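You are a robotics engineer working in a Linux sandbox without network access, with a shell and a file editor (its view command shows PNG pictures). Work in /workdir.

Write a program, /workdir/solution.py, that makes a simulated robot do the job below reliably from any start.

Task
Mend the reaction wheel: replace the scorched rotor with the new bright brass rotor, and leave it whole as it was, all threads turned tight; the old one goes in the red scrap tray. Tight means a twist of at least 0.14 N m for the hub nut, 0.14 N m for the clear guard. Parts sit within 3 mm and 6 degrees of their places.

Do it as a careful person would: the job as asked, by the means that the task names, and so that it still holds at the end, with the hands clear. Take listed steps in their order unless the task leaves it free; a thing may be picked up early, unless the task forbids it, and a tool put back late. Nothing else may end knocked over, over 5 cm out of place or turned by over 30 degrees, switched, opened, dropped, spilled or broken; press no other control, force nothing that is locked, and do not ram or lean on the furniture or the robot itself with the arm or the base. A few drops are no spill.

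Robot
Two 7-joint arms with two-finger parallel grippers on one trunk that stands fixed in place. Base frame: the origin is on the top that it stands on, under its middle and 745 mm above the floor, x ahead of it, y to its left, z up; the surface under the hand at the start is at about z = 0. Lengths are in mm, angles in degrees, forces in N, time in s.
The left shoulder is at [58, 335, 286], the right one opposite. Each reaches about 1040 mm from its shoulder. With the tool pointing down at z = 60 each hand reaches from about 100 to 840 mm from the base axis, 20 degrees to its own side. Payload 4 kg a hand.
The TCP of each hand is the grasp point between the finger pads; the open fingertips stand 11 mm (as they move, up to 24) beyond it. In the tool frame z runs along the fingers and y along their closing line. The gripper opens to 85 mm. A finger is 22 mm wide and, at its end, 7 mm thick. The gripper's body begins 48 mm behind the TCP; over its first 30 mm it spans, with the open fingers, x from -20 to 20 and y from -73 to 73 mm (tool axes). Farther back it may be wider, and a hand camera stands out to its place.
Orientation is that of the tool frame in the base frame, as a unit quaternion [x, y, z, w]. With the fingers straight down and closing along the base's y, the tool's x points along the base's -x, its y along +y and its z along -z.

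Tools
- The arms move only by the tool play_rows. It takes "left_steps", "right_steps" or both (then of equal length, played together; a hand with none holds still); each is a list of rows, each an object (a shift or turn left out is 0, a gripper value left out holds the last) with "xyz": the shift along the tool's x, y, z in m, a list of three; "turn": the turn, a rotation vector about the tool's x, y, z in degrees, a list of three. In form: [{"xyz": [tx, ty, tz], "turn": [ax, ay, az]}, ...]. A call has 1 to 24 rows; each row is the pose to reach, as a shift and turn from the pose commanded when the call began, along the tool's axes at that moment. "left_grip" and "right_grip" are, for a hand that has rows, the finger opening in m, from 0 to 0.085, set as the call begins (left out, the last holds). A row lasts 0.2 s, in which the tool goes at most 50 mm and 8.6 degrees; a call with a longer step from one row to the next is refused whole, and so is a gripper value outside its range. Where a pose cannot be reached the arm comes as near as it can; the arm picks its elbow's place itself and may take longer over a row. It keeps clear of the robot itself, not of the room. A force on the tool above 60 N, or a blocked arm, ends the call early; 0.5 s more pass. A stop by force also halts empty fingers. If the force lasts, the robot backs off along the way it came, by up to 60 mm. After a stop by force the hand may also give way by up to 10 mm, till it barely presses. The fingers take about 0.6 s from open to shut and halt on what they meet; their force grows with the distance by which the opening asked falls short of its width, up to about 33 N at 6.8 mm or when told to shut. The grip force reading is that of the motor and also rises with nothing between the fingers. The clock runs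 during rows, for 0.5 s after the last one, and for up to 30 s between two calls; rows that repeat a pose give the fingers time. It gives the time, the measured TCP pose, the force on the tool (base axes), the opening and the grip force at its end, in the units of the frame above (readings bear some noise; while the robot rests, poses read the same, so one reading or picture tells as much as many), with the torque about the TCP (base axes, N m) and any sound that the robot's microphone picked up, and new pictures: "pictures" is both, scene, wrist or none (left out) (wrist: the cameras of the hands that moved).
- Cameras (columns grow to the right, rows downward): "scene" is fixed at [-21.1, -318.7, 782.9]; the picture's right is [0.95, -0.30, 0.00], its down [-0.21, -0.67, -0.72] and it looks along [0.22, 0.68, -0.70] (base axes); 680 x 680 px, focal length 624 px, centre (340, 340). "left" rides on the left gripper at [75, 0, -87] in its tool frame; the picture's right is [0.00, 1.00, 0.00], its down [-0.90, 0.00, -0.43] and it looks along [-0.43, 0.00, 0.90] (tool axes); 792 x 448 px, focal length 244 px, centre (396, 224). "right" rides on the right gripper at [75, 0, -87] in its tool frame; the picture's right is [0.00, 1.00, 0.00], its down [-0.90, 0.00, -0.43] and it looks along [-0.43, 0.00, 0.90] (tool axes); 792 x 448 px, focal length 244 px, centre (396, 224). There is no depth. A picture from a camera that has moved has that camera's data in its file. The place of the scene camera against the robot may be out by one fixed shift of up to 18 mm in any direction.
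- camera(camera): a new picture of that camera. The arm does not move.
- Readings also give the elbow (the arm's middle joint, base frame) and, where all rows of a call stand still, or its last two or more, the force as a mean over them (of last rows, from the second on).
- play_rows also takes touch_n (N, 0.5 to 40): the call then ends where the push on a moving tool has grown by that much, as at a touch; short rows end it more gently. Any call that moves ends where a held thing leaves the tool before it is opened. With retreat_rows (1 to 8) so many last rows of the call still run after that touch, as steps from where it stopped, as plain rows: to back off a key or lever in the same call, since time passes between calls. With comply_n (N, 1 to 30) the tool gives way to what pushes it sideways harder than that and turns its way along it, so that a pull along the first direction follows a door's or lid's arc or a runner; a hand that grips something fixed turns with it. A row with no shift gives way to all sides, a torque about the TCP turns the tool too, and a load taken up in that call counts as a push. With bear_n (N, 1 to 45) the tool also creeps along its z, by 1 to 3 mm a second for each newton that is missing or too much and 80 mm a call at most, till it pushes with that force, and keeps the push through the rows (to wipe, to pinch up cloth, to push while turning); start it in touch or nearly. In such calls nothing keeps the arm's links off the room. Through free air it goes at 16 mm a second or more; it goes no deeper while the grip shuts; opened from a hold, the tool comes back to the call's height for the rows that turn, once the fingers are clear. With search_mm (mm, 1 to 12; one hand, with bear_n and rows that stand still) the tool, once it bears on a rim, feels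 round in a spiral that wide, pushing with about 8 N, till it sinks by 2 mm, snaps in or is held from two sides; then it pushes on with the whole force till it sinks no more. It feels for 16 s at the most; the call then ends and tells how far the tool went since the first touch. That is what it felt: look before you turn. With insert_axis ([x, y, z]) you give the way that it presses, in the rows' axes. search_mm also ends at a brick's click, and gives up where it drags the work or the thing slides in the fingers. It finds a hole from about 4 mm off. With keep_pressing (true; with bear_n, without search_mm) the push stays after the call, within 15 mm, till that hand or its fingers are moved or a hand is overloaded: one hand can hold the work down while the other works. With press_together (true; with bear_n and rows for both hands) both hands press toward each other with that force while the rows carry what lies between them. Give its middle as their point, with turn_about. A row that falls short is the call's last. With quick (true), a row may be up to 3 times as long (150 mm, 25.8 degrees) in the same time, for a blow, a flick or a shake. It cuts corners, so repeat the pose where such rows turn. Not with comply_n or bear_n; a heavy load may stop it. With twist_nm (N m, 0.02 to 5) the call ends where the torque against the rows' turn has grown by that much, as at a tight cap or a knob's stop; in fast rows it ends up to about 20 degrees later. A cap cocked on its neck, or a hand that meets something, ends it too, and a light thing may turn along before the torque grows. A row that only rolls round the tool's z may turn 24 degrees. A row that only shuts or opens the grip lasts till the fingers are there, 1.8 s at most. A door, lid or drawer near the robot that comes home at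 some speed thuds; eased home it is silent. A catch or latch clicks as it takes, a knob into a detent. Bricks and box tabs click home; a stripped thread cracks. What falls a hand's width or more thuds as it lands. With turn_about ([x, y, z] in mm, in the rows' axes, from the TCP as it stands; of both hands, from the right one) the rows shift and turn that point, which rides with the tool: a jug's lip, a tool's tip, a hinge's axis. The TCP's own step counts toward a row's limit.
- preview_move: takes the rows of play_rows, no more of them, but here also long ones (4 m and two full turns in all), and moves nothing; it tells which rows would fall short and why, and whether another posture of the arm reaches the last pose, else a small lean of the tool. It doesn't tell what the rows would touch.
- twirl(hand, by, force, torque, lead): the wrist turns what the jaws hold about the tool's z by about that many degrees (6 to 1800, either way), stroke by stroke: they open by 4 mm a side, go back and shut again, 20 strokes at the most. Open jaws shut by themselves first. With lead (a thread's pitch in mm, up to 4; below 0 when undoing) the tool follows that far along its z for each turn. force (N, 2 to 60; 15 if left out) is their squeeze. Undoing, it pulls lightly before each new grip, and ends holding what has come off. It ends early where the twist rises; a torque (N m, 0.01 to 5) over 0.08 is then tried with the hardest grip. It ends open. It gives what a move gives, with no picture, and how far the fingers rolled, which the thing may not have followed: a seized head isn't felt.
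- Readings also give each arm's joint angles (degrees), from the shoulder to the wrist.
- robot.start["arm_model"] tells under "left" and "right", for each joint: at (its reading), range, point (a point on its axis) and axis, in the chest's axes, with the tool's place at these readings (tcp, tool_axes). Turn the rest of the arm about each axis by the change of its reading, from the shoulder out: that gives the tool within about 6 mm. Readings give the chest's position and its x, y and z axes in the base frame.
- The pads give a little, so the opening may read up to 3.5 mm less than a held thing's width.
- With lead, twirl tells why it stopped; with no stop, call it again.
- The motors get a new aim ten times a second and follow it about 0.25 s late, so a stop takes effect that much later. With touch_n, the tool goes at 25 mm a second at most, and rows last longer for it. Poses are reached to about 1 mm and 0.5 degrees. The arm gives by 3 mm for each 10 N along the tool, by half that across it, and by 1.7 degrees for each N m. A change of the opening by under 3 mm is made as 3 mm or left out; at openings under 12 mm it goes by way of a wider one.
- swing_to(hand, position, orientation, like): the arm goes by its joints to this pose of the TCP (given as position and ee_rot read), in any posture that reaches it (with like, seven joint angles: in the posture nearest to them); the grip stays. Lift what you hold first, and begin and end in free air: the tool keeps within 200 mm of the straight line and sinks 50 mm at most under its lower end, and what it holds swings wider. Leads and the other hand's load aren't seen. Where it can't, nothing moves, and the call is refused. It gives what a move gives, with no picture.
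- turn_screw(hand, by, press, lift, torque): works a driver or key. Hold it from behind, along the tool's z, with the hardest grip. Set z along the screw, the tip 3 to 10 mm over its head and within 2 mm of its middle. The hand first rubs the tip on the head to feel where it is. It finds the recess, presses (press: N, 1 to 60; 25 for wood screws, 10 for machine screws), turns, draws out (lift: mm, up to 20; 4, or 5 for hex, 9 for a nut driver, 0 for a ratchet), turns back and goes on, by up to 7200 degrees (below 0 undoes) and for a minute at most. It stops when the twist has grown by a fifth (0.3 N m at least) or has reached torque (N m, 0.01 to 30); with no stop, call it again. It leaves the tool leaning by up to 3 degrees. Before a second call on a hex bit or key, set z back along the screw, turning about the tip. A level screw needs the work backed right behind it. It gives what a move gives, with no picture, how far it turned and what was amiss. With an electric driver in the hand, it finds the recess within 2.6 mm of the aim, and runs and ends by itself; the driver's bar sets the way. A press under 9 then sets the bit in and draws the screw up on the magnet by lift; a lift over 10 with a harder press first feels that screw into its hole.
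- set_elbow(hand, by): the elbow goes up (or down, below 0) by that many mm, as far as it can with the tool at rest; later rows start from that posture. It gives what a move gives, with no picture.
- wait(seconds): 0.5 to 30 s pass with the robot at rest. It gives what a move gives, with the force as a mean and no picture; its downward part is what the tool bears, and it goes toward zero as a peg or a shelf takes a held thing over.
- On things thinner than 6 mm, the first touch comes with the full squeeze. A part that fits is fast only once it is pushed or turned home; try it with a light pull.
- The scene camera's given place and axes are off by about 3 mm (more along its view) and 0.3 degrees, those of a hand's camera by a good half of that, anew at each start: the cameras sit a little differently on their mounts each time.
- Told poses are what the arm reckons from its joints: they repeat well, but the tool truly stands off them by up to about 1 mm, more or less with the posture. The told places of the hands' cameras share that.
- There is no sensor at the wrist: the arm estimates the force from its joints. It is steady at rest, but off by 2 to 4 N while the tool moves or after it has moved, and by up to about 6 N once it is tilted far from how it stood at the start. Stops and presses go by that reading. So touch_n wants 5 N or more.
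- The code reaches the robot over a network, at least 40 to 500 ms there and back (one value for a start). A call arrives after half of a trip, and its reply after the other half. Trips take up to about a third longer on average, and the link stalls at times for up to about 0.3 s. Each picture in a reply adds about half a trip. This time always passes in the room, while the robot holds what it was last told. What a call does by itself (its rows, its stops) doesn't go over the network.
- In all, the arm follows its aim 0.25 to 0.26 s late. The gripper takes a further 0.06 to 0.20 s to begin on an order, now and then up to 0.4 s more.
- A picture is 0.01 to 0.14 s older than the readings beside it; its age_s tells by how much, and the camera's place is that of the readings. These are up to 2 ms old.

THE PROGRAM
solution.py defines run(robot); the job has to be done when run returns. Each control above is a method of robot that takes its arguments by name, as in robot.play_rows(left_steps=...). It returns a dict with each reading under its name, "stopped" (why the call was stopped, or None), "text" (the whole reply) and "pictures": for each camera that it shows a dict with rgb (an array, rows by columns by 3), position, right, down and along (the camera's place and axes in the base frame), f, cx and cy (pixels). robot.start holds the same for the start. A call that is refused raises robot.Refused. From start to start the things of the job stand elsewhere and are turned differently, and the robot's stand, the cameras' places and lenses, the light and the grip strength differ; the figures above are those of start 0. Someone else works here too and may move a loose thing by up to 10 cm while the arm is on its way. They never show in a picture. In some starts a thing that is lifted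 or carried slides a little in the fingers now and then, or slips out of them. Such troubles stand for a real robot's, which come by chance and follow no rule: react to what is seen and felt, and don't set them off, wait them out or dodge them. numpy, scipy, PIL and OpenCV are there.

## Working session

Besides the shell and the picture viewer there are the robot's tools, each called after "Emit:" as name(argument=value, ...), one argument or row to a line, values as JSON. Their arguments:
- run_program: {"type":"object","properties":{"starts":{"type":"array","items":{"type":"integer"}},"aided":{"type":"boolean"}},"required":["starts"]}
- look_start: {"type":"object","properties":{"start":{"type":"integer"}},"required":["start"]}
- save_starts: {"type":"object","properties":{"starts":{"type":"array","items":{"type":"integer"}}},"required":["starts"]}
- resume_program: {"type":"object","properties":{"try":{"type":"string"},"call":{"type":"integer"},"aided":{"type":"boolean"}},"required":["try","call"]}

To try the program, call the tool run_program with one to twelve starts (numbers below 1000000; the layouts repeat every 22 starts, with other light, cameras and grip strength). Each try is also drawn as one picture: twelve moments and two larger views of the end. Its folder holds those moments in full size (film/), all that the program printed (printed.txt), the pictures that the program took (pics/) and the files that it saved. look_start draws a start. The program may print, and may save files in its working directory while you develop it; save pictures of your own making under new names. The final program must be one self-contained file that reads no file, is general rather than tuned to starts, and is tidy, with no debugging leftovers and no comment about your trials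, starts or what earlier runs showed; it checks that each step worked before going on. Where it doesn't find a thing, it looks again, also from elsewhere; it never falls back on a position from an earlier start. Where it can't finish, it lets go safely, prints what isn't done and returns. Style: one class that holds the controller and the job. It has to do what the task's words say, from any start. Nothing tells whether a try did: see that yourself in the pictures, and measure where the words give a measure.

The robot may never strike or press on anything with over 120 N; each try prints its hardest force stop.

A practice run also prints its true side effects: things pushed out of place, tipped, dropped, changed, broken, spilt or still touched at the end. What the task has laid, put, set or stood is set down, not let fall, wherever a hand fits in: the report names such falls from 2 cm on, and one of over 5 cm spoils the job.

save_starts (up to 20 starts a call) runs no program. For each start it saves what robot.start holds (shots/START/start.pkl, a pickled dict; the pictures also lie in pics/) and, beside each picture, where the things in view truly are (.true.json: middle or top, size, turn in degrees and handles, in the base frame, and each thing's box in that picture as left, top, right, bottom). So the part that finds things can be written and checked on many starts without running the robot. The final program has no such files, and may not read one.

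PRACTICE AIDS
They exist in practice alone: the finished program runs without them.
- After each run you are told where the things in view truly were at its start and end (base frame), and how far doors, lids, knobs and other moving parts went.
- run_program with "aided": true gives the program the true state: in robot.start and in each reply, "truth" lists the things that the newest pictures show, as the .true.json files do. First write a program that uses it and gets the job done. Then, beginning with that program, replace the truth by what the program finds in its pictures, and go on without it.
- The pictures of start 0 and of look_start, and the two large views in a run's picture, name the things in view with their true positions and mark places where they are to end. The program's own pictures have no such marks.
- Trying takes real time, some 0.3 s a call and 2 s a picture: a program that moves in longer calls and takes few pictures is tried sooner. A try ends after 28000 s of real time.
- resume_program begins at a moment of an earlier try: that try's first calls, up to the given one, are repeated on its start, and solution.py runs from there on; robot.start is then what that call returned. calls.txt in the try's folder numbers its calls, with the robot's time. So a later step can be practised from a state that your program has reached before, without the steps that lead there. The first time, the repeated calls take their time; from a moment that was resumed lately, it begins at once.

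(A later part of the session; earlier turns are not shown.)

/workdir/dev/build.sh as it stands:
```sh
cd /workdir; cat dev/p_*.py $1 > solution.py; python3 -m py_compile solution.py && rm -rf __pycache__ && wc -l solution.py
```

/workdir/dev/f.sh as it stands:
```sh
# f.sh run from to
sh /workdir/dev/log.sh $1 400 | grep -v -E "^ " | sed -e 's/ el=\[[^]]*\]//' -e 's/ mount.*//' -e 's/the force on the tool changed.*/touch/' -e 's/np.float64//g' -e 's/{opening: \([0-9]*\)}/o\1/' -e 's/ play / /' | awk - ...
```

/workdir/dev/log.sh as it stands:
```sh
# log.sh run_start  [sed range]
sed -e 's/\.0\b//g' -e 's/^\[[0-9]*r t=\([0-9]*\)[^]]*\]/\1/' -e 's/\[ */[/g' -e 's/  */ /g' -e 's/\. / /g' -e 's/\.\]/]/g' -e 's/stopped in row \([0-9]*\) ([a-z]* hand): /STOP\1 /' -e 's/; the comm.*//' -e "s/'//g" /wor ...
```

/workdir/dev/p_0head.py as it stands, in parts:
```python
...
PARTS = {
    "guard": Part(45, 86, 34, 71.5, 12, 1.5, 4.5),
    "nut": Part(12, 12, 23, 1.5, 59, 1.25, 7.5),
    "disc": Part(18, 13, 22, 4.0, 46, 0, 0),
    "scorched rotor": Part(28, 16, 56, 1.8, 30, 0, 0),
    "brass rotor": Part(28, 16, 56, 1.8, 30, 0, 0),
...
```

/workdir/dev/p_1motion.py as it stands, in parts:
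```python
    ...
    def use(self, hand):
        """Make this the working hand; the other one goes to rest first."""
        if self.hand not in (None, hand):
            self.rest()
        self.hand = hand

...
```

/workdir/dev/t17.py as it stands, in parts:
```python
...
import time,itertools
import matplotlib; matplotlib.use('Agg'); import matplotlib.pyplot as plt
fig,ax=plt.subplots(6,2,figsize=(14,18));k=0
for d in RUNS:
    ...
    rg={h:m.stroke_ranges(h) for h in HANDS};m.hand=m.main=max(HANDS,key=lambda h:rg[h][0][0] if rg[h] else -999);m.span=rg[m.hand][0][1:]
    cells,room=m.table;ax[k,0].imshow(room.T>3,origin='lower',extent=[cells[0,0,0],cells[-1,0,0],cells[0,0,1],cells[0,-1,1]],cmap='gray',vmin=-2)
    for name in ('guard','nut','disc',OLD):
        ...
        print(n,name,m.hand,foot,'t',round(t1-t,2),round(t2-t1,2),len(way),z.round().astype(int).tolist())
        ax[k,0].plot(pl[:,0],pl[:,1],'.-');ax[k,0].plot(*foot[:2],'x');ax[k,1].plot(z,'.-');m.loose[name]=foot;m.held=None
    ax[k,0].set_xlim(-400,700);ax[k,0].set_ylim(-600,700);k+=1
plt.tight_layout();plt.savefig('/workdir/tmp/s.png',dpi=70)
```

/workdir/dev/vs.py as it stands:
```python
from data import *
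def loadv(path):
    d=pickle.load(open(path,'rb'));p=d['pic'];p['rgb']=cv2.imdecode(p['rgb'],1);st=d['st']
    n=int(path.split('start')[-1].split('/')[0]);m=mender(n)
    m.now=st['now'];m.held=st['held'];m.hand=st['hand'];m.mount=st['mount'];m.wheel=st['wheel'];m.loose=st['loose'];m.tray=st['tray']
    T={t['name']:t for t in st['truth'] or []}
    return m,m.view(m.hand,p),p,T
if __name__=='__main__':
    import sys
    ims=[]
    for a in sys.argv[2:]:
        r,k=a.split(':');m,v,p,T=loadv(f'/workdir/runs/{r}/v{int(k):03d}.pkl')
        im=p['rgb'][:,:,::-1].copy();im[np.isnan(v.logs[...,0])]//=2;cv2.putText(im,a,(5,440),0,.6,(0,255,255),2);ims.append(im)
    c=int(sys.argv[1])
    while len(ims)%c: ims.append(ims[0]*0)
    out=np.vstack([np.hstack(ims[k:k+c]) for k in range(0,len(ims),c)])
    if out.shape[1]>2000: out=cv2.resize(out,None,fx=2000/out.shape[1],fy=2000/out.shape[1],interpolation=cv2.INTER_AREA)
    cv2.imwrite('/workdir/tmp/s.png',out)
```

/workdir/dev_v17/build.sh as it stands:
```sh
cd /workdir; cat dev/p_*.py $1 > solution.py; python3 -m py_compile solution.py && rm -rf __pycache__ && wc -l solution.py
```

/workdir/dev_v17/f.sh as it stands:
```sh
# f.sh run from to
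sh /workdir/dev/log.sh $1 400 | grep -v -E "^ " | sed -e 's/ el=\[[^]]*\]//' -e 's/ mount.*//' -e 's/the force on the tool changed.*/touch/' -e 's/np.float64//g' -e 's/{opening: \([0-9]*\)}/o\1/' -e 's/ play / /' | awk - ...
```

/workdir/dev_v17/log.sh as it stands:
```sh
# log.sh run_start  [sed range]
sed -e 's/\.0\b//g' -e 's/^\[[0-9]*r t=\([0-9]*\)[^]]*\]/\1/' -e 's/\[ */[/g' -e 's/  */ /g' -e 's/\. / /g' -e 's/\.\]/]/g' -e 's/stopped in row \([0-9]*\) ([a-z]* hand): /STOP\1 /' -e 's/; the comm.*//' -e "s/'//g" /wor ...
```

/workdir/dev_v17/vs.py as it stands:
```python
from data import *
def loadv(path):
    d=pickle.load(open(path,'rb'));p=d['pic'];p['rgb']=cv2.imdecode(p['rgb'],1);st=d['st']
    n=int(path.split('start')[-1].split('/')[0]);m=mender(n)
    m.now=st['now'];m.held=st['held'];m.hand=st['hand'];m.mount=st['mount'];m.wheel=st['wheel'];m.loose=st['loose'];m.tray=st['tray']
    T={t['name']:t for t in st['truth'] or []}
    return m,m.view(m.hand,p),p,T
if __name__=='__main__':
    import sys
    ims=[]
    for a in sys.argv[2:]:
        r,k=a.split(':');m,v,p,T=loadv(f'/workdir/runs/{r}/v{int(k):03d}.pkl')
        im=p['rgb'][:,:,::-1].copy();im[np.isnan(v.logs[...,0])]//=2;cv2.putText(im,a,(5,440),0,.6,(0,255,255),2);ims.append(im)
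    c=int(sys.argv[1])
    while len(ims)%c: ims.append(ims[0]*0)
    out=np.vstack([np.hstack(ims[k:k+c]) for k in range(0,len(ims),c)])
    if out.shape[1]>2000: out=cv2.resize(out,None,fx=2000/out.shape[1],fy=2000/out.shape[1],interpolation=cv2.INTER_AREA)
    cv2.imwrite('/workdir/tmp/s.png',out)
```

```bash
cd /workdir/dev && python3 - <<'E'
s=open('t17.py').read()
s=s.replace("import matplotlib; matplotlib.use('Agg'); import matplotlib.pyplot as plt\nfig,ax=plt.subplots(6,2,figsize=(14,18));k=0","k=0;ims=[]")
s=s.replace("ax[k,0].imshow(room.T>3,origin='lower',extent=[cells[0,0,0],cells[-1,0,0],cells[0,0,1],cells[0,-1,1]],cmap='gray',vmin=-2)","im=cv2.resize(cv2.cvtColor(np.uint8((room>3)*120+80),8),None,fx=2,fy=2,interpolation=0);px=lambda p:tuple(int(v) for v in ((np.array(p[:2])-cells[0,0,:2])/2)[::-1]);ims.append(im)")
s=s.replace("ax[k,0].plot(pl[:,0],pl[:,1],'.-');ax[k,0].plot(*foot[:2],'x');ax[k,1].plot(z,'.-');","[cv2.circle(im,px(q),2,(0,int(255-2*zz),int(2*zz)),-1) for q,zz in zip(pl,z)];cv2.circle(im,px(foot),PARTS[name].radius//2,(255,0,0),1);")
s=s.replace("ax[k,0].set_xlim(-400,700);ax[k,0].set_ylim(-600,700);k+=1","k+=1")
s=s.replace("plt.tight_layout();plt.savefig('/workdir/tmp/s.png',dpi=70)","ims=[i[80:-80,80:-80] for i in ims];cv2.imwrite('/workdir/tmp/s.png',np.vstack([np.hstack(ims[:3]),np.hstack(ims[3:6])]))")
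open('t17.py','w').write(s)
E
python3 t17.py
```

```text
23 guard left [141.  46.   0.] t 0.01 0.94 50 [87, 83, 88, 83, 71, 52, 33, 24, 24, 24, 24, 24, 24, 24, 24, 24, 24, 24, 24, 24, 24, 24, 24, 24, 24, 24]
23 nut left [365. 286.   0.] t 0.01 0.99 50 [80, 78, 64, 45, 40, 40, 37, 27, 24, 24, 24, 24, 24, 24]
23 disc left [461. 302.   0.] t 0.02 1.02 50 [80, 80, 63, 50, 40, 40, 35, 25, 24, 24, 24, 24, 24, 24, 24, 24, 24, 24]
23 scorched rotor left [371. 427.   4.] t 0.03 1.06 50 [80, 80, 70, 50, 40, 24, 24, 24, 24, 24, 24, 24, 24, 24, 24, 24, 24, 30, 40, 40, 44]
2 guard left [185.   1.   0.] t 0.02 0.96 50 [87, 85, 88, 80, 66, 48, 28, 24, 24, 24, 24, 24, 24, 24, 24, 24, 24, 24]
2 nut left [ 201. -111.    0.] t 0.03 1.02 50 [80, 77, 63, 44, 25, 37, 39, 24, 24, 24, 24, 24, 24, 29, 43, 50]
2 disc left [ -55. -271.    0.] t 0.02 0.96 50 [80, 80, 65, 56, 47, 40, 31, 24, 24, 24, 24]
5 guard left [  96. -167.    0.] t 0.01 1.01 50 [87, 83, 84, 80, 68, 50, 39, 24, 24, 24, 24, 24, 24, 24, 24, 24]
5 nut left [272. 153.   0.] t 0.03 1.04 50 [80, 79, 64, 48, 40, 40, 33, 24, 24, 24, 24, 24, 24, 24, 24]
5 disc left [ -32. -151.    0.] t 0.03 0.93 50 [80, 80, 64, 51, 40, 24, 24, 24, 24, 24, 31, 32, 31, 48, 65, 82, 96, 96, 96, 96, 78, 59, 39, 24, 24, 24]
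5 scorched rotor left [284. 310.   4.] t 0.04 1.09 50 [80, 80, 70, 50, 39, 24, 24, 24, 30, 40, 48, 48, 40, 40, 46]
32 guard right [ 117. -739.    0.] t 0.02 1.0 50 [87, 86, 88, 80, 70, 51, 32, 24, 24, 24, 24, 24, 24, 24, 24, 24, 24, 24, 24, 24, 24, 24, 24, 24]
32 nut right [   5. -739.    0.] t 0.02 1.0 50 [80, 80, 68, 54, 49, 44, 40, 40, 40, 40, 40, 40, 37, 32, 26, 24, 24, 24]
32 disc right [ -91. -723.    0.] t 0.01 1.04 50 [80, 80, 62, 52, 40, 35, 24, 24, 24, 24, 24, 24, 24, 24, 24, 24, 24, 24, 24, 24, 35, 31, 24]
32 scorched rotor right [ 161. -551.    4.] t 0.04 1.01 2 [78, 75, 69, 64, 58, 52, 48, 46]
16 guard left [202. -13.   0.] t 0.02 0.95 50 [87, 81, 83, 81, 63, 44, 25, 24, 24, 24, 30, 32, 32, 32, 32, 32, 32, 32, 32, 25, 24, 24, 24, 24, 24, 24, 24, 24, 24, 24, 24]
16 nut left [490. 403.   0.] t 0.02 1.0 50 [80, 80, 68, 49, 35, 24, 24, 24, 24, 24, 24, 24, 24, 24, 24, 24, 24, 24, 24]
16 disc left [426. 515.   0.] t 0.02 1.05 50 [80, 80, 64, 48, 34, 24, 24, 24, 24, 24, 24, 24, 24, 24, 24, 24, 24, 24, 24, 24]
16 scorched rotor left [309. 598.   4.] t 0.03 1.09 50 [80, 80, 67, 48, 40, 40, 24, 24, 24, 24, 24, 24, 24, 24, 24, 24, 24, 24, 24, 24, 24, 24, 24, 40, 40, 40, 44]
17 guard left [263. -83.   0.] t 0.02 0.95 50 [87, 84, 86, 85, 69, 49, 30, 24, 24, 24, 24, 24, 24, 24, 24, 24, 24, 24, 24, 24, 24, 24, 24, 24]
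17 nut left [199.  13.   0.] t 0.02 1.11 50 [80, 80, 68, 51, 40, 33, 24, 24, 24, 24, 24, 24, 24, 24, 24, 24, 24, 24, 24, 24, 24, 24, 24, 24, 24, 24, 35, 31, 24]
17 disc left [311.  13.   0.] t 0.02 1.04 50 [80, 80, 63, 50, 36, 24, 24, 24, 24, 24, 24, 24, 24, 24, 24, 24, 24, 24, 24, 24, 24]
17 scorched rotor left [ 70. 134.   4.] t 0.04 1.14 50 [80, 80, 71, 51, 44, 42, 40, 40, 40, 40, 40, 40, 40, 40, 40, 40, 40, 40, 40, 40, 40, 40, 40, 40, 39, 36, 34, 37, 40, 47]
```

View /workdir/tmp/s.png

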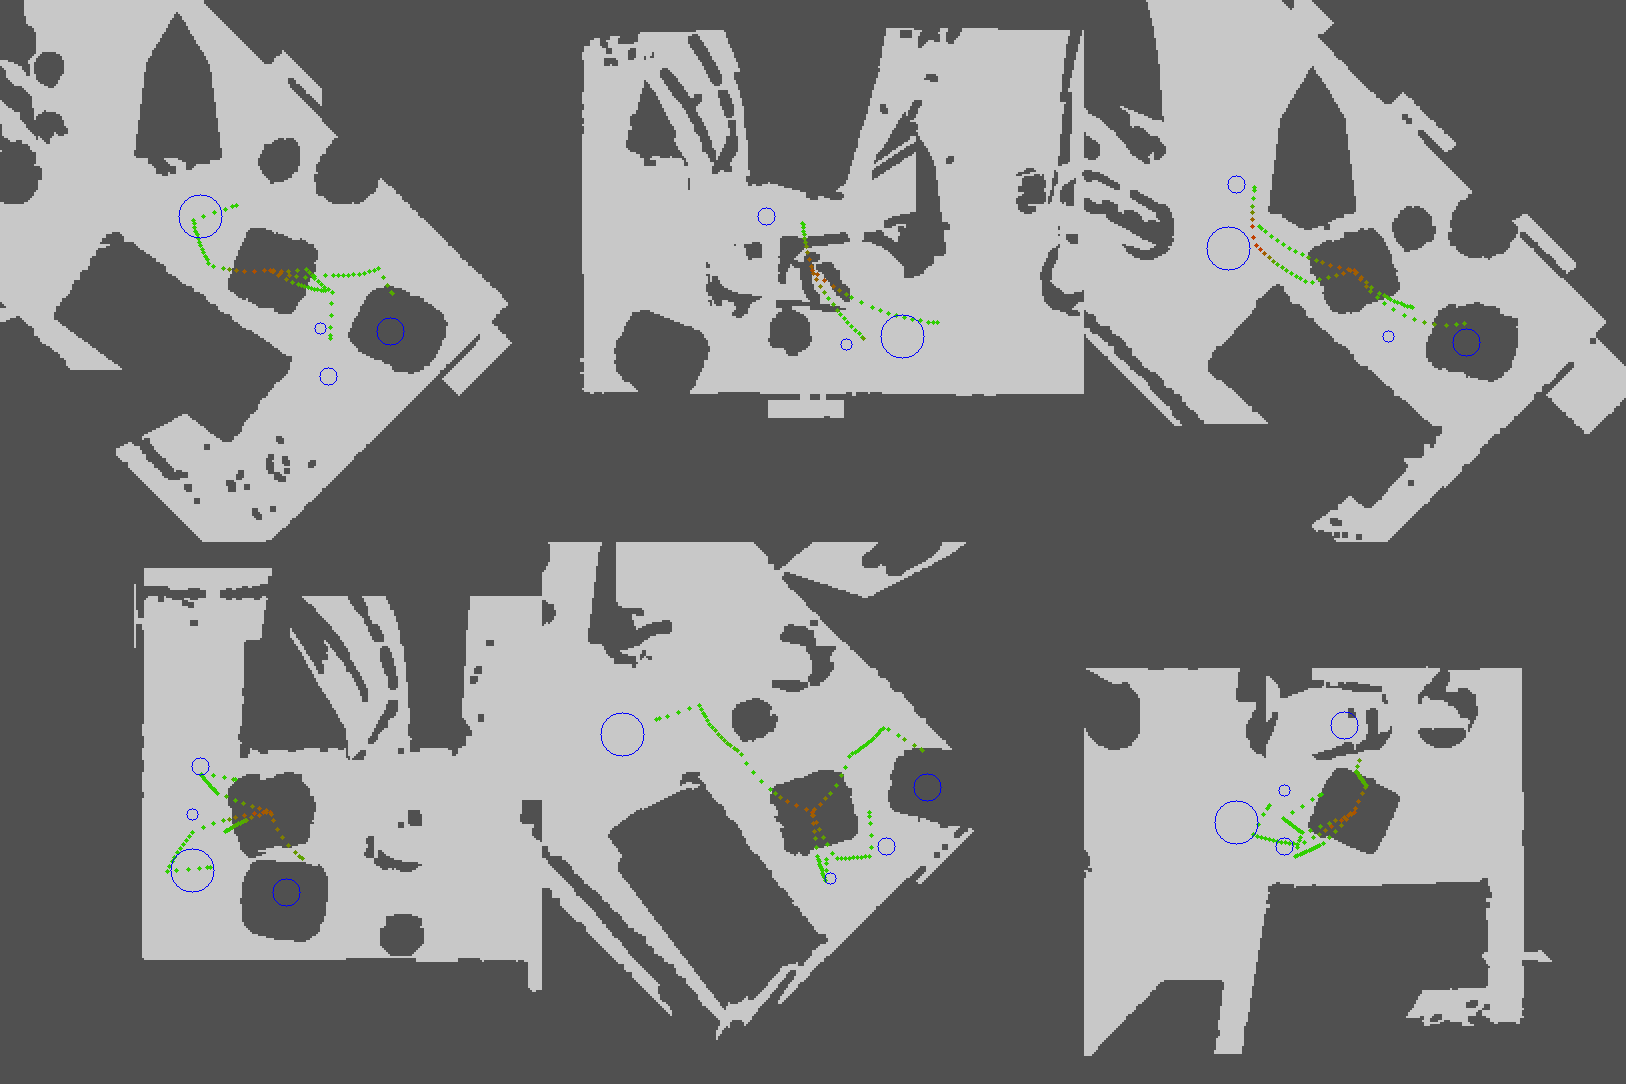

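```bash
cd /workdir && sh dev/build.sh dev/dbg.py
```

```text
1405 solution.py
```

Emit:
run_program(
  starts=[5,1,2,10,3,0],
  aided=true,
)

```text
start 5: the program ran to its end; ended at 913 s after 510 calls; force stops 0; side effects: none; picture: runs/018_start5/film.png
truly, at the start (base frame, mm): wheel motor base middle [140.0, 85.0, 34.0], turned -70.0 degrees; bright brass rotor middle [55.0, 203.0, 8.0], turned -16.0 degrees; encoder disc middle [140.0, 85.0, 52.0], turned -70.0 degrees; clear guard middle [140.0, 85.0, 55.0], turned -70.0 degrees; scorched rotor middle [140.0, 85.0, 38.0], turned -70.0 degrees; scrap top [284.0, 310.0, 4.0], turned -105.0 degrees; leaflet middle [393.0, 18.0, 133.0], turned -132.0 degrees; red scrap tray middle [284.0, 310.0, 15.0], turned -105.0 degrees
truly, at the end (base frame, mm): wheel motor base middle [143.0, 84.0, 34.0], turned -71.0 degrees; bright brass rotor middle [143.0, 84.0, 38.0], turned -65.0 degrees; encoder disc middle [143.0, 84.0, 52.0], turned -91.0 degrees; hub nut middle [143.0, 84.0, 65.0], turned 62.0 degrees; clear guard middle [143.0, 84.0, 55.0], turned -45.0 degrees; scorched rotor middle [286.0, 311.0, 12.0], turned 179.0 degrees; scrap top [284.0, 310.0, 4.0], turned -105.0 degrees; leaflet middle [393.0, 18.0, 133.0], turned -132.0 degrees
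Setback: the disc left the fingers
Setback: the guard left the fingers
The wheel is mended.
[t=913] end

start 1: the program ran to its end; ended at 1071 s after 534 calls; force stops 0; side effects: none; picture: runs/018_start1/film.png
truly, at the start (base frame, mm): wheel motor base middle [249.0, 186.0, 34.0], turned -112.0 degrees; bright brass rotor middle [29.0, 200.0, 8.0], turned 84.0 degrees; encoder disc middle [249.0, 186.0, 52.0], turned -112.0 degrees; hub nut middle [249.0, 186.0, 65.0], turned -112.0 degrees; clear guard middle [249.0, 186.0, 55.0], turned -112.0 degrees; scorched rotor middle [249.0, 186.0, 38.0], turned -112.0 degrees; scrap top [371.0, 427.0, 4.0], turned -118.0 degrees; leaflet middle [383.0, -12.0, 133.0], turned -126.0 degrees; red scrap tray middle [371.0, 427.0, 15.0], turned -118.0 degrees
truly, at the end (base frame, mm): wheel motor base middle [257.0, 182.0, 34.0], turned -113.0 degrees; bright brass rotor middle [258.0, 182.0, 38.0], turned 132.0 degrees; encoder disc middle [258.0, 182.0, 52.0], turned -103.0 degrees; hub nut middle [257.0, 182.0, 65.0], turned -12.0 degrees; clear guard middle [257.0, 182.0, 55.0], turned -104.0 degrees; scorched rotor middle [370.0, 429.0, 12.0], turned -83.0 degrees; scrap top [371.0, 427.0, 4.0], turned -118.0 degrees; leaflet middle [383.0, -12.0, 133.0], turned -126.0 degrees
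Setback: the fingers came down on something at the brass rotor
Setback: the disc is nowhere to be seen
The wheel is mended.
[t=1071] end

start 2: the program ran to its end; ended at 2348 s after 1110 calls; force stops 0; side effects: none; picture: runs/018_start2/film.png
truly, at the start (base frame, mm): wheel motor base middle [53.0, -179.0, 34.0], turned 92.0 degrees; bright brass rotor middle [170.0, -223.0, 8.0], turned -48.0 degrees; encoder disc middle [53.0, -179.0, 52.0], turned 92.0 degrees; hub nut middle [53.0, -179.0, 65.0], turned 92.0 degrees; clear guard middle [53.0, -179.0, 55.0], turned 92.0 degrees; scorched rotor middle [53.0, -179.0, 38.0], turned 92.0 degrees; scrap top [208.0, -478.0, 4.0], turned 67.0 degrees; red scrap tray middle [208.0, -478.0, 15.0], turned 67.0 degrees
truly, at the end (base frame, mm): wheel motor base middle [52.0, -180.0, 34.0], turned 92.0 degrees; bright brass rotor middle [170.0, -223.0, 8.0], turned -48.0 degrees; encoder disc middle [248.0, -157.0, 6.0], turned -153.0 degrees; hub nut middle [200.0, -109.0, 6.0], turned -4.0 degrees; clear guard middle [185.0, 2.0, 43.0], turned -30.0 degrees; scorched rotor middle [-280.0, 132.0, 8.0], turned 129.0 degrees; scrap top [208.0, -478.0, 4.0], turned 67.0 degrees; red scrap tray middle [208.0, -478.0, 15.0], turned 67.0 degrees
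Setback: the scorched rotor can't be fetched
Setback: the scorched rotor can't be fetched
Setback: the scorched rotor can't be fetched
Setback: the scorched rotor can't be fetched
Setback: the scorched rotor can't be fetched
Setback: the scorched rotor can't be fetched
Setback: the scorched rotor can't be fetched
Setback: the scorched rotor can't be fetched
Setback: the scorched rotor can't be fetched
Setback: the scorched rotor can't be fetched
Setback: the scorched rotor can't be fetched
Setback: the scorched rotor can't be fetched
Setback: the scorched rotor can't be fetched
Setback: the scorched rotor can't be fetched
Not done: the scorched rotor isn't in the tray; the brass rotor isn't mounted; the disc isn't mounted; the nut isn't mounted; the guard isn't mounted
[t=2348] end

start 10: the program ran to its end; ended at 876 s after 493 calls; force stops 0; side effects: none; picture: runs/018_start10/film.png
truly, at the start (base frame, mm): wheel motor base middle [1.0, -583.0, 34.0], turned 104.0 degrees; bright brass rotor middle [239.0, -321.0, 8.0], turned 146.0 degrees; encoder disc middle [1.0, -583.0, 52.0], turned 104.0 degrees; clear guard middle [1.0, -583.0, 55.0], turned 104.0 degrees; scorched rotor middle [1.0, -583.0, 38.0], turned 104.0 degrees; scrap top [161.0, -551.0, 4.0], turned 83.0 degrees; red scrap tray middle [161.0, -551.0, 15.0], turned 83.0 degrees
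truly, at the end (base frame, mm): wheel motor base middle [-9.0, -596.0, 34.0], turned 102.0 degrees; bright brass rotor middle [-9.0, -596.0, 38.0], turned 14.0 degrees; encoder disc middle [-9.0, -596.0, 52.0], turned 124.0 degrees; clear guard middle [-9.0, -596.0, 55.0], turned -59.0 degrees; scorched rotor middle [159.0, -551.0, 12.0], turned 173.0 degrees; scrap top [161.0, -551.0, 4.0], turned 83.0 degrees; red scrap tray middle [161.0, -551.0, 15.0], turned 83.0 degrees
The wheel is mended.
[t=876] end

start 3: the program ran to its end; ended at 1083 s after 926 calls; force stops 0; side effects: none; picture: runs/018_start3/film.png
truly, at the start (base frame, mm): wheel motor base middle [247.0, 320.0, 34.0], turned -174.0 degrees; bright brass rotor middle [78.0, 194.0, 8.0], turned 75.0 degrees; encoder disc middle [247.0, 320.0, 52.0], turned -174.0 degrees; hub nut middle [247.0, 320.0, 65.0], turned -174.0 degrees; clear guard middle [247.0, 320.0, 55.0], turned -174.0 degrees; scorched rotor middle [247.0, 320.0, 38.0], turned -174.0 degrees; scrap top [340.0, 503.0, 4.0], turned -132.0 degrees; leaflet middle [365.0, 101.0, 133.0], turned -144.0 degrees; red scrap tray middle [340.0, 503.0, 15.0], turned -132.0 degrees
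truly, at the end (base frame, mm): wheel motor base middle [239.0, 324.0, 34.0], turned -176.0 degrees; bright brass rotor middle [238.0, 324.0, 38.0], turned 139.0 degrees; encoder disc middle [238.0, 324.0, 52.0], turned -154.0 degrees; hub nut middle [239.0, 324.0, 65.0], turned -53.0 degrees; clear guard middle [239.0, 324.0, 55.0], turned -169.0 degrees; scorched rotor middle [339.0, 507.0, 12.0], turned 149.0 degrees; scrap top [340.0, 503.0, 4.0], turned -132.0 degrees
Setback: the tray isn't where it was
Setback: there is no free spot for the scorched rotor
The wheel is mended.
[t=1082] end

start 0: the program ran to its end; ended at 776 s after 552 calls; force stops 0; side effects: none; picture: runs/018_start0/film.png
truly, at the start (base frame, mm): wheel motor base middle [189.0, 367.0, 34.0], turned -99.0 degrees; bright brass rotor middle [166.0, 67.0, 8.0], turned 88.0 degrees; encoder disc middle [189.0, 367.0, 52.0], turned -99.0 degrees; hub nut middle [189.0, 367.0, 65.0], turned -99.0 degrees; clear guard middle [189.0, 367.0, 55.0], turned -99.0 degrees; scorched rotor middle [189.0, 367.0, 38.0], turned -99.0 degrees; scrap top [75.0, 195.0, 4.0], turned 14.0 degrees; leaflet middle [402.0, 346.0, 133.0], turned -82.0 degrees; bronze filter middle [355.0, -305.0, 22.0], turned -90.0 degrees; microfibre cloth middle [450.0, 1049.0, 223.0], its own corners [[610.0, 1223.0, 223.0], [287.0, 1208.0, 224.0], [296.0, 885.0, 223.0], [618.0, 900.0, 225.0]], 100% lying open
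truly, at the end (base frame, mm): wheel motor base middle [186.0, 356.0, 34.0], turned -97.0 degrees; bright brass rotor middle [166.0, 67.0, 8.0], turned 88.0 degrees; encoder disc middle [240.0, 132.0, 6.0], turned -52.0 degrees; hub nut middle [224.0, 212.0, 6.0], turned -130.0 degrees; clear guard middle [319.0, -29.0, 43.0], turned -100.0 degrees; scorched rotor middle [192.0, -58.0, 8.0], turned -66.0 degrees; scrap top [75.0, 195.0, 4.0], turned 14.0 degrees; bronze filter middle [355.0, -305.0, 22.0], turned -90.0 degrees
Setback: the tray isn't where it was
Setback: the tray isn't where it was
Setback: the tray isn't where it was
Setback: the tray isn't where it was
Setback: the tray isn't where it was
Setback: the tray isn't where it was
Setback: the tray isn't where it was
Setback: the tray isn't where it was
Setback: the tray isn't where it was
Setback: the tray isn't where it was
Setback: the tray isn't where it was
Setback: the tray isn't where it was
Setback: the tray isn't where it was
Setback: the tray isn't where it was
Not done: the scorched rotor isn't in the tray; the brass rotor isn't mounted; the disc isn't mounted; the nut isn't mounted; the guard isn't mounted
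[t=776] end
```

```bash
cd /workdir && grep -n "> scrap" runs/018_start2/log.txt | head -2; sh dev/f.sh 018_start2 300 2400 150 | sed -n '/> scrap/,$p' | grep -v "outline\|^[0-9]* [0-9]* [lr] p=" | head -70
```

```text
540:[1062r t=541.3] > scrap
680:[1296r t=709.0] > scrap
541 > scrap
541 > park (right, -10)
541 > hover [248 -76.5 0 ] ([247.3 -76.3 21.6],-15,0) (24, 50, 90, 160)
550 snap 29 wheel [52, -180, 34] y92 | brass rotor [170, -223, 8] y-48 | disc [248, -157, 6] y-153 | nut [200, -109, 6] y-4 | guard [185, 2, 43] y-30 
550 > hover [-280 131.5 0 ] ([-279.4 131.9 21.6],-150,0) (24, 50, 90, 160)
563 snap 30 wheel [52, -180, 34] y92 | brass rotor [170, -223, 8] y-48 | disc [248, -157, 6] y-153 | nut [200, -109, 6] y-4 | guard [185, 2, 43] y-30 
563 > set_down [-280 131.5 0 ] -149.7 0
572 11 {touch_n: 6} l p=[-279.8 132.1 21.7] h=-150 F=[-0.6 0.2 -2.3] Tz=-0.16 w=55.2 STOP11 touch
572 < lower 6.1
573 2 o70 l p=[-279.8 132 21.8] h=-150 F=[-0.9 0 0.1] Tz=-0.14 w=70.1 
575 < set_down True
575 > fetch scorched rotor right -10
584 > sight_part scorched rotor ([-282.8 131.5 23.2],186,-10)
584 > hover [-280.4 131.7 0 ] ([-282.8 131.5 23.2],186,-10)
584 < hover False
584 > seek scorched rotor
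584 > hover [-280.4 131.7 0 ] ([-280.4 131.7 0 ],-150,0) (150, 220)
593 27 o85 l p=[-214.7 167.7 150.1] h=-150 F=[-0.1 1.7 1.1] Tz=-0.13 w=84.7 
593 > see_part scorched rotor [-280.4 131.7 0 ] .
593 snap 31 wheel [52, -180, 34] y92 | brass rotor [170, -223, 8] y-48 | disc [248, -157, 6] y-153 | nut [200, -109, 6] y-4 | guard [185, 2, 43] y-30 
593 < see_part [-279.7 131.5 0 ]
593 < sight_part False
601 > sight_part scorched rotor ([-282 130.9 23.2],196,-10)
601 > hover [-279.7 131.5 0 ] ([-282 130.9 23.2],196,-10)
601 < hover False
601 > seek scorched rotor
601 > hover [-279.7 131.5 0 ] ([-279.7 131.5 0 ],-150,0) (150, 220)
609 27 o85 l p=[-215.2 169.3 150.2] h=-150 F=[-0.2 1.5 0.3] Tz=-0.13 w=84.7 
609 > see_part scorched rotor [-279.7 131.5 0 ] .
609 snap 32 wheel [52, -180, 34] y92 | brass rotor [170, -223, 8] y-48 | disc [248, -157, 6] y-153 | nut [200, -109, 6] y-4 | guard [185, 2, 43] y-30 
609 < see_part [-279.6 131.3 0 ]
609 < sight_part False
617 > sight_part scorched rotor ([-281.9 130.7 23.2],196,-10)
617 > hover [-279.6 131.3 0 ] ([-281.9 130.7 23.2],196,-10)
617 < hover False
617 > seek scorched rotor
617 > hover [-279.6 131.3 0 ] ([-279.6 131.3 0 ],-150,0) (150, 220)
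626 27 o85 l p=[-214.3 168.4 149.6] h=-150 F=[0.1 0 -0.3] Tz=-0.23 w=84.7 
626 > see_part scorched rotor [-279.6 131.3 0 ] .
626 snap 33 wheel [52, -180, 34] y92 | brass rotor [170, -223, 8] y-48 | disc [248, -157, 6] y-153 | nut [200, -109, 6] y-4 | guard [185, 2, 43] y-30 
626 < see_part [-279.4 131.7 0 ]
626 < sight_part False
634 > sight_part scorched rotor ([-281.7 131 23.2],196,-10)
634 > hover [-279.4 131.7 0 ] ([-281.7 131 23.2],196,-10)
634 < hover False
634 > seek scorched rotor
634 > hover [-279.4 131.7 0 ] ([-279.4 131.7 0 ],-150,0) (150, 220)
642 27 o85 l p=[-213 169.9 149.4] h=-150 F=[1 0.2 0.2] Tz=-0.23 w=84.7 
642 > see_part scorched rotor [-279.4 131.7 0 ] .
642 snap 34 wheel [52, -180, 34] y92 | brass rotor [170, -223, 8] y-48 | disc [248, -157, 6] y-153 | nut [200, -109, 6] y-4 | guard [185, 2, 43] y-30 
642 < see_part [-279.6 131.4 0 ]
642 < sight_part False
651 > sight_part scorched rotor ([-281.9 130.7 23.2],196,-10)
651 > hover [-279.6 131.4 0 ] ([-281.9 130.7 23.2],196,-10)
651 < hover False
651 > seek scorched rotor
651 > hover [-279.6 131.4 0 ] ([-279.6 131.4 0 ],-150,0) (150, 220)
659 27 o85 l p=[-215.4 170 150.9] h=-150 F=[0.6 0.2 0.6] Tz=0.06 w=84.7 
659 > see_part scorched rotor [-279.6 131.4 0 ] .
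659 snap 35 wheel [52, -180, 34] y92 | brass rotor [170, -223, 8] y-48 | disc [248, -157, 6] y-153 | nut [200, -109, 6] y-4 | guard [185, 2, 43] y-30 
659 < see_part [-279.9 131.3 0 ]
659 < sight_part False
667 > sight_part scorched rotor ([-282.2 130.6 23.2],196,-10)
667 > hover [-279.9 131.3 0 ] ([-282.2 130.6 23.2],196,-10)
667 < hover False
667 > seek scorched rotor
667 > hover [-279.9 131.3 0 ] ([-279.9 131.3 0 ],-150,0) (150, 220)
675 27 o85 l p=[-215.8 169.8 150.2] h=-150 F=[0.1 1.3 0.2] Tz=-0.05 w=84.7 
675 > see_part scorched rotor [-279.9 131.3 0 ] .
675 snap 36 wheel [52, -180, 34] y92 | brass rotor [170, -223, 8] y-48 | disc [248, -157, 6] y-153 | nut [200, -109, 6] y-4 | guard [185, 2, 43] y-30 
```

```bash
cd /workdir && for s in 0 3; do echo == $s; sh dev/f.sh 018_start$s 250 2400 190 | sed -n '/> scrap/,$p' | grep -v "outline" | head -38; done
```

```text
== 0
451 > scrap
451 > sight_tray ([77 195.5 25.6],-52,0)
451 > hover [76.9 195.6 14.7] ([77 195.5 25.6],-52,0) (40, 110)
451 < hover False
451 > hover [76.9 195.6 14.7] ([77 195.5 25.6],-52,0) (150, 200, 260)
451 < hover False
451 > recover .
451 1 r p=[186 357 101.2] h=30 F=[-0.1 -0.4 -5.8] Tz=-0.18 w=55.7 
451 > park
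451 > hover [192 -59.4 0 ] ([192 -59.3 21.6],64,0) (24, 50, 90, 160)
459 26 r p=[159.1 -126.8 46.3] h=64 F=[-0.9 -0.4 -5.5] Tz=-0.11 w=55.7 
459 snap 26 wheel [186, 356, 34] y-97 | brass rotor [166, 67, 8] y88 | disc [240, 132, 6] y-52 | nut [224, 212, 6] y-130 | guard [319, -29, 43] y-100 | scorched rotor [159, -127, 33] y-63
459 > set_down [192 -59.4 0 ] 64.03 0
462 6 r p=[192.1 -59 45.9] h=64 F=[-0.1 -0.2 -4.4] Tz=0.01 w=55.7 
462 1 r p=[192 -58.8 41.1] h=64 F=[0.3 0.6 -5.4] Tz=-0.09 w=55.7 
465 11 {touch_n: 6} r p=[192.4 -58.6 21.5] h=64 F=[0.9 0.4 -4.6] Tz=-0.07 w=55.7 STOP10 touch
465 < lower 5.9
466 2 o70 r p=[192.4 -58.6 21.5] h=64 F=[0.9 0.2 -1.9] Tz=-0.07 w=70.1 
468 6 r p=[191.9 -59 56.4] h=64 F=[1.4 -0.7 -2.6] Tz=-0.25 w=70.1 
468 < set_down True
468 > scrap
468 > fetch scorched rotor right 0
468 > sight_part scorched rotor ([192.4 -58.7 21.6],64,0)
468 > hover [192.4 -58.7 0 ] ([192.4 -58.7 21.6],64,0)
470 2 o85 r p=[158.7 -127.3 81.4] h=64 F=[0.6 -0.6 -2.3] Tz=-0.25 w=85.2 
470 > see_part scorched rotor [192.4 -58.7 0 ] .
470 snap 27 wheel [186, 356, 34] y-97 | brass rotor [166, 67, 8] y88 | disc [240, 132, 6] y-52 | nut [224, 212, 6] y-130 | guard [319, -29, 43] y-100 | scorched rotor [192, -59, 8] y-63
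470 < see_part [192.5 -59.4 0 ]
470 < sight_part .
470 > take scorched rotor [192.5 -59.4 0 ] 64.03 0
471 2 o70 r p=[192.5 -59.4 58.5] h=64 F=[1.2 -0.2 -1.6] Tz=-0.08 w=70.1 
472 1 r p=[193.3 -59.3 43.1] h=64 F=[0.9 1.5 -2 ] Tz=-0.18 w=70.1 
473 1 r p=[193 -58.9 43.3] h=64 F=[-0.3 1.1 -2.5] Tz=-0.17 w=70.1 
474 1 r p=[191.7 -59.5 44.5] h=64 F=[-0.5 1.5 -2.2] Tz=-0.13 w=70.1 
476 9 {touch_n: 8} r p=[192.4 -59.3 21.9] h=64 F=[0.4 -0.6 -1.2] Tz=-0.01 w=70.1 
477 1 r p=[192.4 -59.3 21.8] h=64 F=[0.5 -0.4 -0.8] Tz=-0.01 w=70.1 
478 2 o0 r p=[192.3 -59.2 21.8] h=64 F=[1.2 0.4 -1.3] Tz=-0.01 w=55.7 
480 6 r p=[192.1 -59.1 45.6] h=64 F=[1.1 0 -6 ] Tz=-0.07 w=55.7 
== 3
423 > scrap
423 > park (left, 0)
423 > hover [364.4 -140.6 0 ] ([364.4 -140.6 21.6],2,0) (24, 50, 90, 160)
423 < hover False
423 > hover [316.4 -172.6 0 ] ([316.4 -172.6 21.6],2,0) (24, 50, 90, 160)
434 42 r p=[211.6 -174.4 71.5] h=2 F=[0.6 0.4 -2.8] Tz=0.02 w=54.1 
434 snap 29 wheel [243, 322, 34] y-172 | brass rotor [78, 194, 8] y75 | disc [237, 213, 6] y-178 | nut [173, 196, 6] y-125 | guard [-52, 165, 43] y143 | scorched rotor [211, -175, 53] y107
434 > set_down [316.4 -172.6 0 ] 1.58 0
438 10 r p=[316.5 -172.6 45.5] h=2 F=[0.3 1.4 -2.4] Tz=0.03 w=54.1 
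439 1 r p=[315.9 -172.4 41.7] h=2 F=[-0.1 1 -2.9] Tz=-0.01 w=54.1 
441 11 {touch_n: 6} r p=[317.1 -173.2 27.6] h=2 F=[0.4 0.6 -3.8] Tz=-0.04 w=54.1 STOP9 touch
441 < lower 12
443 2 o70 r p=[317.1 -173.1 27.6] h=2 F=[0.1 1.1 0.1] Tz=-0.04 w=69.7 
445 6 r p=[316.9 -173.3 62.1] h=2 F=[1.3 1.2 -0.6] Tz=-0.13 w=69.9 
445 < set_down True
445 > fetch scorched rotor left 0
448 11 r p=[230.8 -249.8 400 ] h=0 F=[-0.8 1.5 0.5] Tz=-0.01 w=69.7 
453 > sight_part scorched rotor ([317.1 -173.2 21.6],-63,0)
453 > hover [317.1 -173.2 0 ] ([317.1 -173.2 21.6],-63,0)
453 not reachable [-62.9 564.9 81.6 0 0 ]
453 not reachable [-62.9 564.9 81.6 0 0 ]
453 not reachable [-62.9 564.9 81.6 0 0 ]
453 not reachable [-62.9 564.9 81.6 0 0 ]
453 not reachable [-62.9 564.9 81.6 0 0 ]
453 not reachable [-62.9 564.9 121.6 0 0 ]
453 not reachable [-62.9 564.9 121.6 0 0 ]
453 not reachable [-62.9 564.9 121.6 0 0 ]
453 not reachable [-62.9 564.9 121.6 0 0 ]
453 not reachable [-62.9 564.9 121.6 0 0 ]
453 not reachable [-62.9 564.9 181.6 0 0 ]
453 not reachable [-62.9 564.9 181.6 0 0 ]
453 not reachable [-62.9 564.9 181.6 0 0 ]
453 not reachable [-62.9 564.9 181.6 0 0 ]
453 not reachable [-62.9 564.9 181.6 0 0 ]
453 < hover False
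453 > seek scorched rotor
453 > hover [317.1 -173.2 0 ] ([317.1 -173.2 0 ],-63,0) (150, 220)
453 not reachable [-62.9 564.9 150 0 0 ]
```

```bash
cd /workdir && sh dev/f.sh 018_start3 453 2400 170 | grep -v "outline\|not reach\|^[0-9]* [0-9]* [lr] p=" | sed -n '1,/> slide_on/p' | head -90; cd dev; python3 vs.py 2 018_start2:29 018_start2:30
```

```text
453 > sight_part scorched rotor ([317.1 -173.2 21.6],-63,0)
453 > hover [317.1 -173.2 0 ] ([317.1 -173.2 21.6],-63,0)
453 < hover False
453 > seek scorched rotor
453 > hover [317.1 -173.2 0 ] ([317.1 -173.2 0 ],-63,0) (150, 220)
465 29 o85 l p=[300.1 -141.4 221.5] h=-63 F=[0.7 0.8 -1.1] Tz=0.18 w=85.3 
465 > see_part scorched rotor [317.1 -173.2 0 ] .
465 snap 30 wheel [243, 322, 34] y-172 | brass rotor [78, 194, 8] y75 | disc [237, 213, 6] y-178 | nut [173, 196, 6] y-125 | guard [-52, 165, 43] y143 | scorched rotor [3
465 < see_part [319.5 -171.9 0 ]
465 < sight_part False
465 > sight_part scorched rotor ([319.5 -171.9 21.6],-63,0)
465 > hover [319.5 -171.9 0 ] ([319.5 -171.9 21.6],-63,0)
468 7 o85 l p=[319.4 -172.4 80.9] h=-63 F=[-0.5 0.8 -0.5] Tz=0.14 w=85.3 
468 > see_part scorched rotor [319.5 -171.9 0 ] .
468 snap 31 wheel [243, 322, 34] y-172 | brass rotor [78, 194, 8] y75 | disc [237, 213, 6] y-178 | nut [173, 196, 6] y-125 | guard [-52, 165, 43] y143 | scorched rotor [3
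468 < see_part [319.5 -172.5 0 ]
468 < sight_part .
468 > take scorched rotor [319.5 -172.5 0 ] -62.65 0
470 1 o70 l p=[319.5 -172.7 59.6] h=-63 F=[1.7 2.5 -1.7] Tz=0 w=70.5 
474 9 {touch_n: 8} l p=[319.7 -172.7 21.7] h=-63 F=[-0.4 0.5 -0.1] Tz=0.17 w=70.5 
477 2 o0 l p=[320.3 -172.4 22.3] h=-63 F=[1.3 2.6 -1.7] Tz=0.18 w=54.9 
479 < fetch True
479 > sight_tray ([337.9 503.1 25.6],-18,0)
479 > hover [337.9 503.1 48 ] ([337.9 503.1 25.6],-18,0) (40, 110)
479 < hover False
479 > hover [337.9 503.1 48 ] ([337.9 503.1 25.6],-18,0) (150, 200, 260)
479 < hover False
479 > recover .
479 > park
479 > hover [396.4 371.4 0 ] ([396.7 371.4 21.6],7,0) (24, 50, 90, 160)
479 < hover False
479 > hover [444.4 403.4 0 ] ([444.7 403.5 21.6],11,0) (24, 50, 90, 160)
479 < hover False
479 > hover [380.4 339.4 0 ] ([380.7 339.4 21.6],2,0) (24, 50, 90, 160)
479 < hover False
479 > hover [412.4 403.4 0 ] ([412.7 403.5 21.6],12,0) (24, 50, 90, 160)
479 < hover False
479 > hover [364.4 371.4 0 ] ([364.7 371.4 21.6],-2,0) (24, 50, 90, 160)
479 < hover False
479 > hover [476.4 403.4 0 ] ([476.7 403.4 21.6],10,0) (24, 50, 90, 160)
479 < hover False
479 > recover .
479 > park
479 > hover [124.4 -92.6 0 ] ([124.4 -92.9 21.6],-81,0) (24, 50, 90, 160)
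601 snap 32 wheel [243, 322, 34] y-172 | brass rotor [78, 194, 8] y75 | disc [237, 213, 6] y-178 | nut [173, 196, 6] y-125 | guard [-52, 165, 43] y143 | scorched rotor [1
601 > set_down [124.4 -92.6 0 ] -81.33 0
608 11 {touch_n: 6} l p=[124.7 -92.7 22 ] h=-81 F=[1.4 2.3 -2.8] Tz=0.16 w=54.9 STOP10 touch
608 < lower 6.4
609 2 o70 l p=[124.7 -92.8 22 ] h=-81 F=[1.8 2.1 -0.4] Tz=0.18 w=70.5 
611 < set_down True
611 > scrap
611 > fetch scorched rotor left 0
611 > sight_part scorched rotor ([124.7 -92.4 21.6],-81,0)
611 > hover [124.7 -92.4 0 ] ([124.7 -92.4 21.6],-81,0)
613 1 o85 l p=[124.5 -92.9 81.7] h=-81 F=[0.7 0.7 -1.2] Tz=0.03 w=85.3 
613 > see_part scorched rotor [124.7 -92.4 0 ] .
613 snap 33 wheel [243, 322, 34] y-172 | brass rotor [78, 194, 8] y75 | disc [237, 213, 6] y-178 | nut [173, 196, 6] y-125 | guard [-52, 165, 43] y143 | scorched rotor [1
613 < see_part [126.1 -92.7 0 ]
613 < sight_part .
613 > take scorched rotor [126.1 -92.7 0 ] -81.29 0
615 1 o70 l p=[126.2 -92.5 58.9] h=-81 F=[0.6 0.1 -0.8] Tz=0.18 w=70.5 
618 9 {touch_n: 8} l p=[126.2 -92.7 21.8] h=-81 F=[0.9 0.6 -1 ] Tz=0.15 w=70.5 
621 2 o0 l p=[126.6 -93 22.3] h=-81 F=[2.1 1.6 2.4] Tz=0.26 w=54.9 
623 < fetch True
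623 > sight_tray ([337.9 503.1 25.6],-18,0)
623 > hover [337.9 503.1 48 ] ([337.9 503.1 25.6],-18,0) (40, 110)
633 snap 34 wheel [243, 322, 34] y-172 | brass rotor [78, 194, 8] y75 | disc [237, 213, 6] y-178 | nut [173, 196, 6] y-125 | guard [-52, 165, 43] y143 | scorched rotor [2
633 > find_tray  [337.9 503.1 48 ] 130
633 < find_tray ((0.02), array([199.3, 353.1, 157.1]))
633 > hover [337.9 503.1 48 ] ([337.9 503.1 25.6],-18,0) (150, 200, 260)
636 snap 35 wheel [243, 322, 34] y-172 | brass rotor [78, 194, 8] y75 | disc [237, 213, 6] y-178 | nut [173, 196, 6] y-125 | guard [-52, 165, 43] y143 | scorched rotor [2
636 > find_tray  [337.9 503.1 48 ] 130
636 < find_tray ((0.37), array([339.4, 506.7, 48 ]))
636 < sight_tray .
636 > set_down [339.4 506.7 4 ] -18.05 0 36 8
643 11 {touch_n: 6} l p=[339.7 506.6 26.3] h=-18 F=[0.5 -1.2 -4 ] Tz=0.11 w=54.3 STOP10 touch
643 < lower 6.7
644 2 o64 l p=[339.7 506.8 26.3] h=-18 F=[0.1 -1 -1.1] Tz=0.12 w=64.5 
646 < set_down True
646 > sight_tray ([337.9 503.1 25.6],-18,0)
646 > hover [339.4 506.7 48 ] ([337.9 503.1 25.6],-18,0) (80, 110)
647 2 o85 l p=[267.6 528.9 105 ] h=-18 F=[0.6 -0.5 -0.9] Tz=0.16 w=85.3 
647 snap 36 wheel [243, 322, 34] y-172 | brass rotor [78, 194, 8] y75 | disc [237, 213, 6] y-178 | nut [173, 196, 6] y-125 | guard [-52, 165, 43] y143 | scorched rotor [3
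647 > find_tray  [339.4 506.7 48 ] 130
647 < find_tray ((0.23), array([337.9, 504.3, 49.1]))
647 < sight_tray .
647 > sight_part scorched rotor ([337.9 503.1 25.6],-18,0)
647 > hover [339.4 506.7 4 ] ([337.9 503.1 25.6],-18,0)
649 1 o85 l p=[268.1 529.8 85.4] h=-18 F=[0.6 0 -0.8] Tz=0.27 w=85.3 
649 > see_part scorched rotor [339.4 506.7 4 ] .
```

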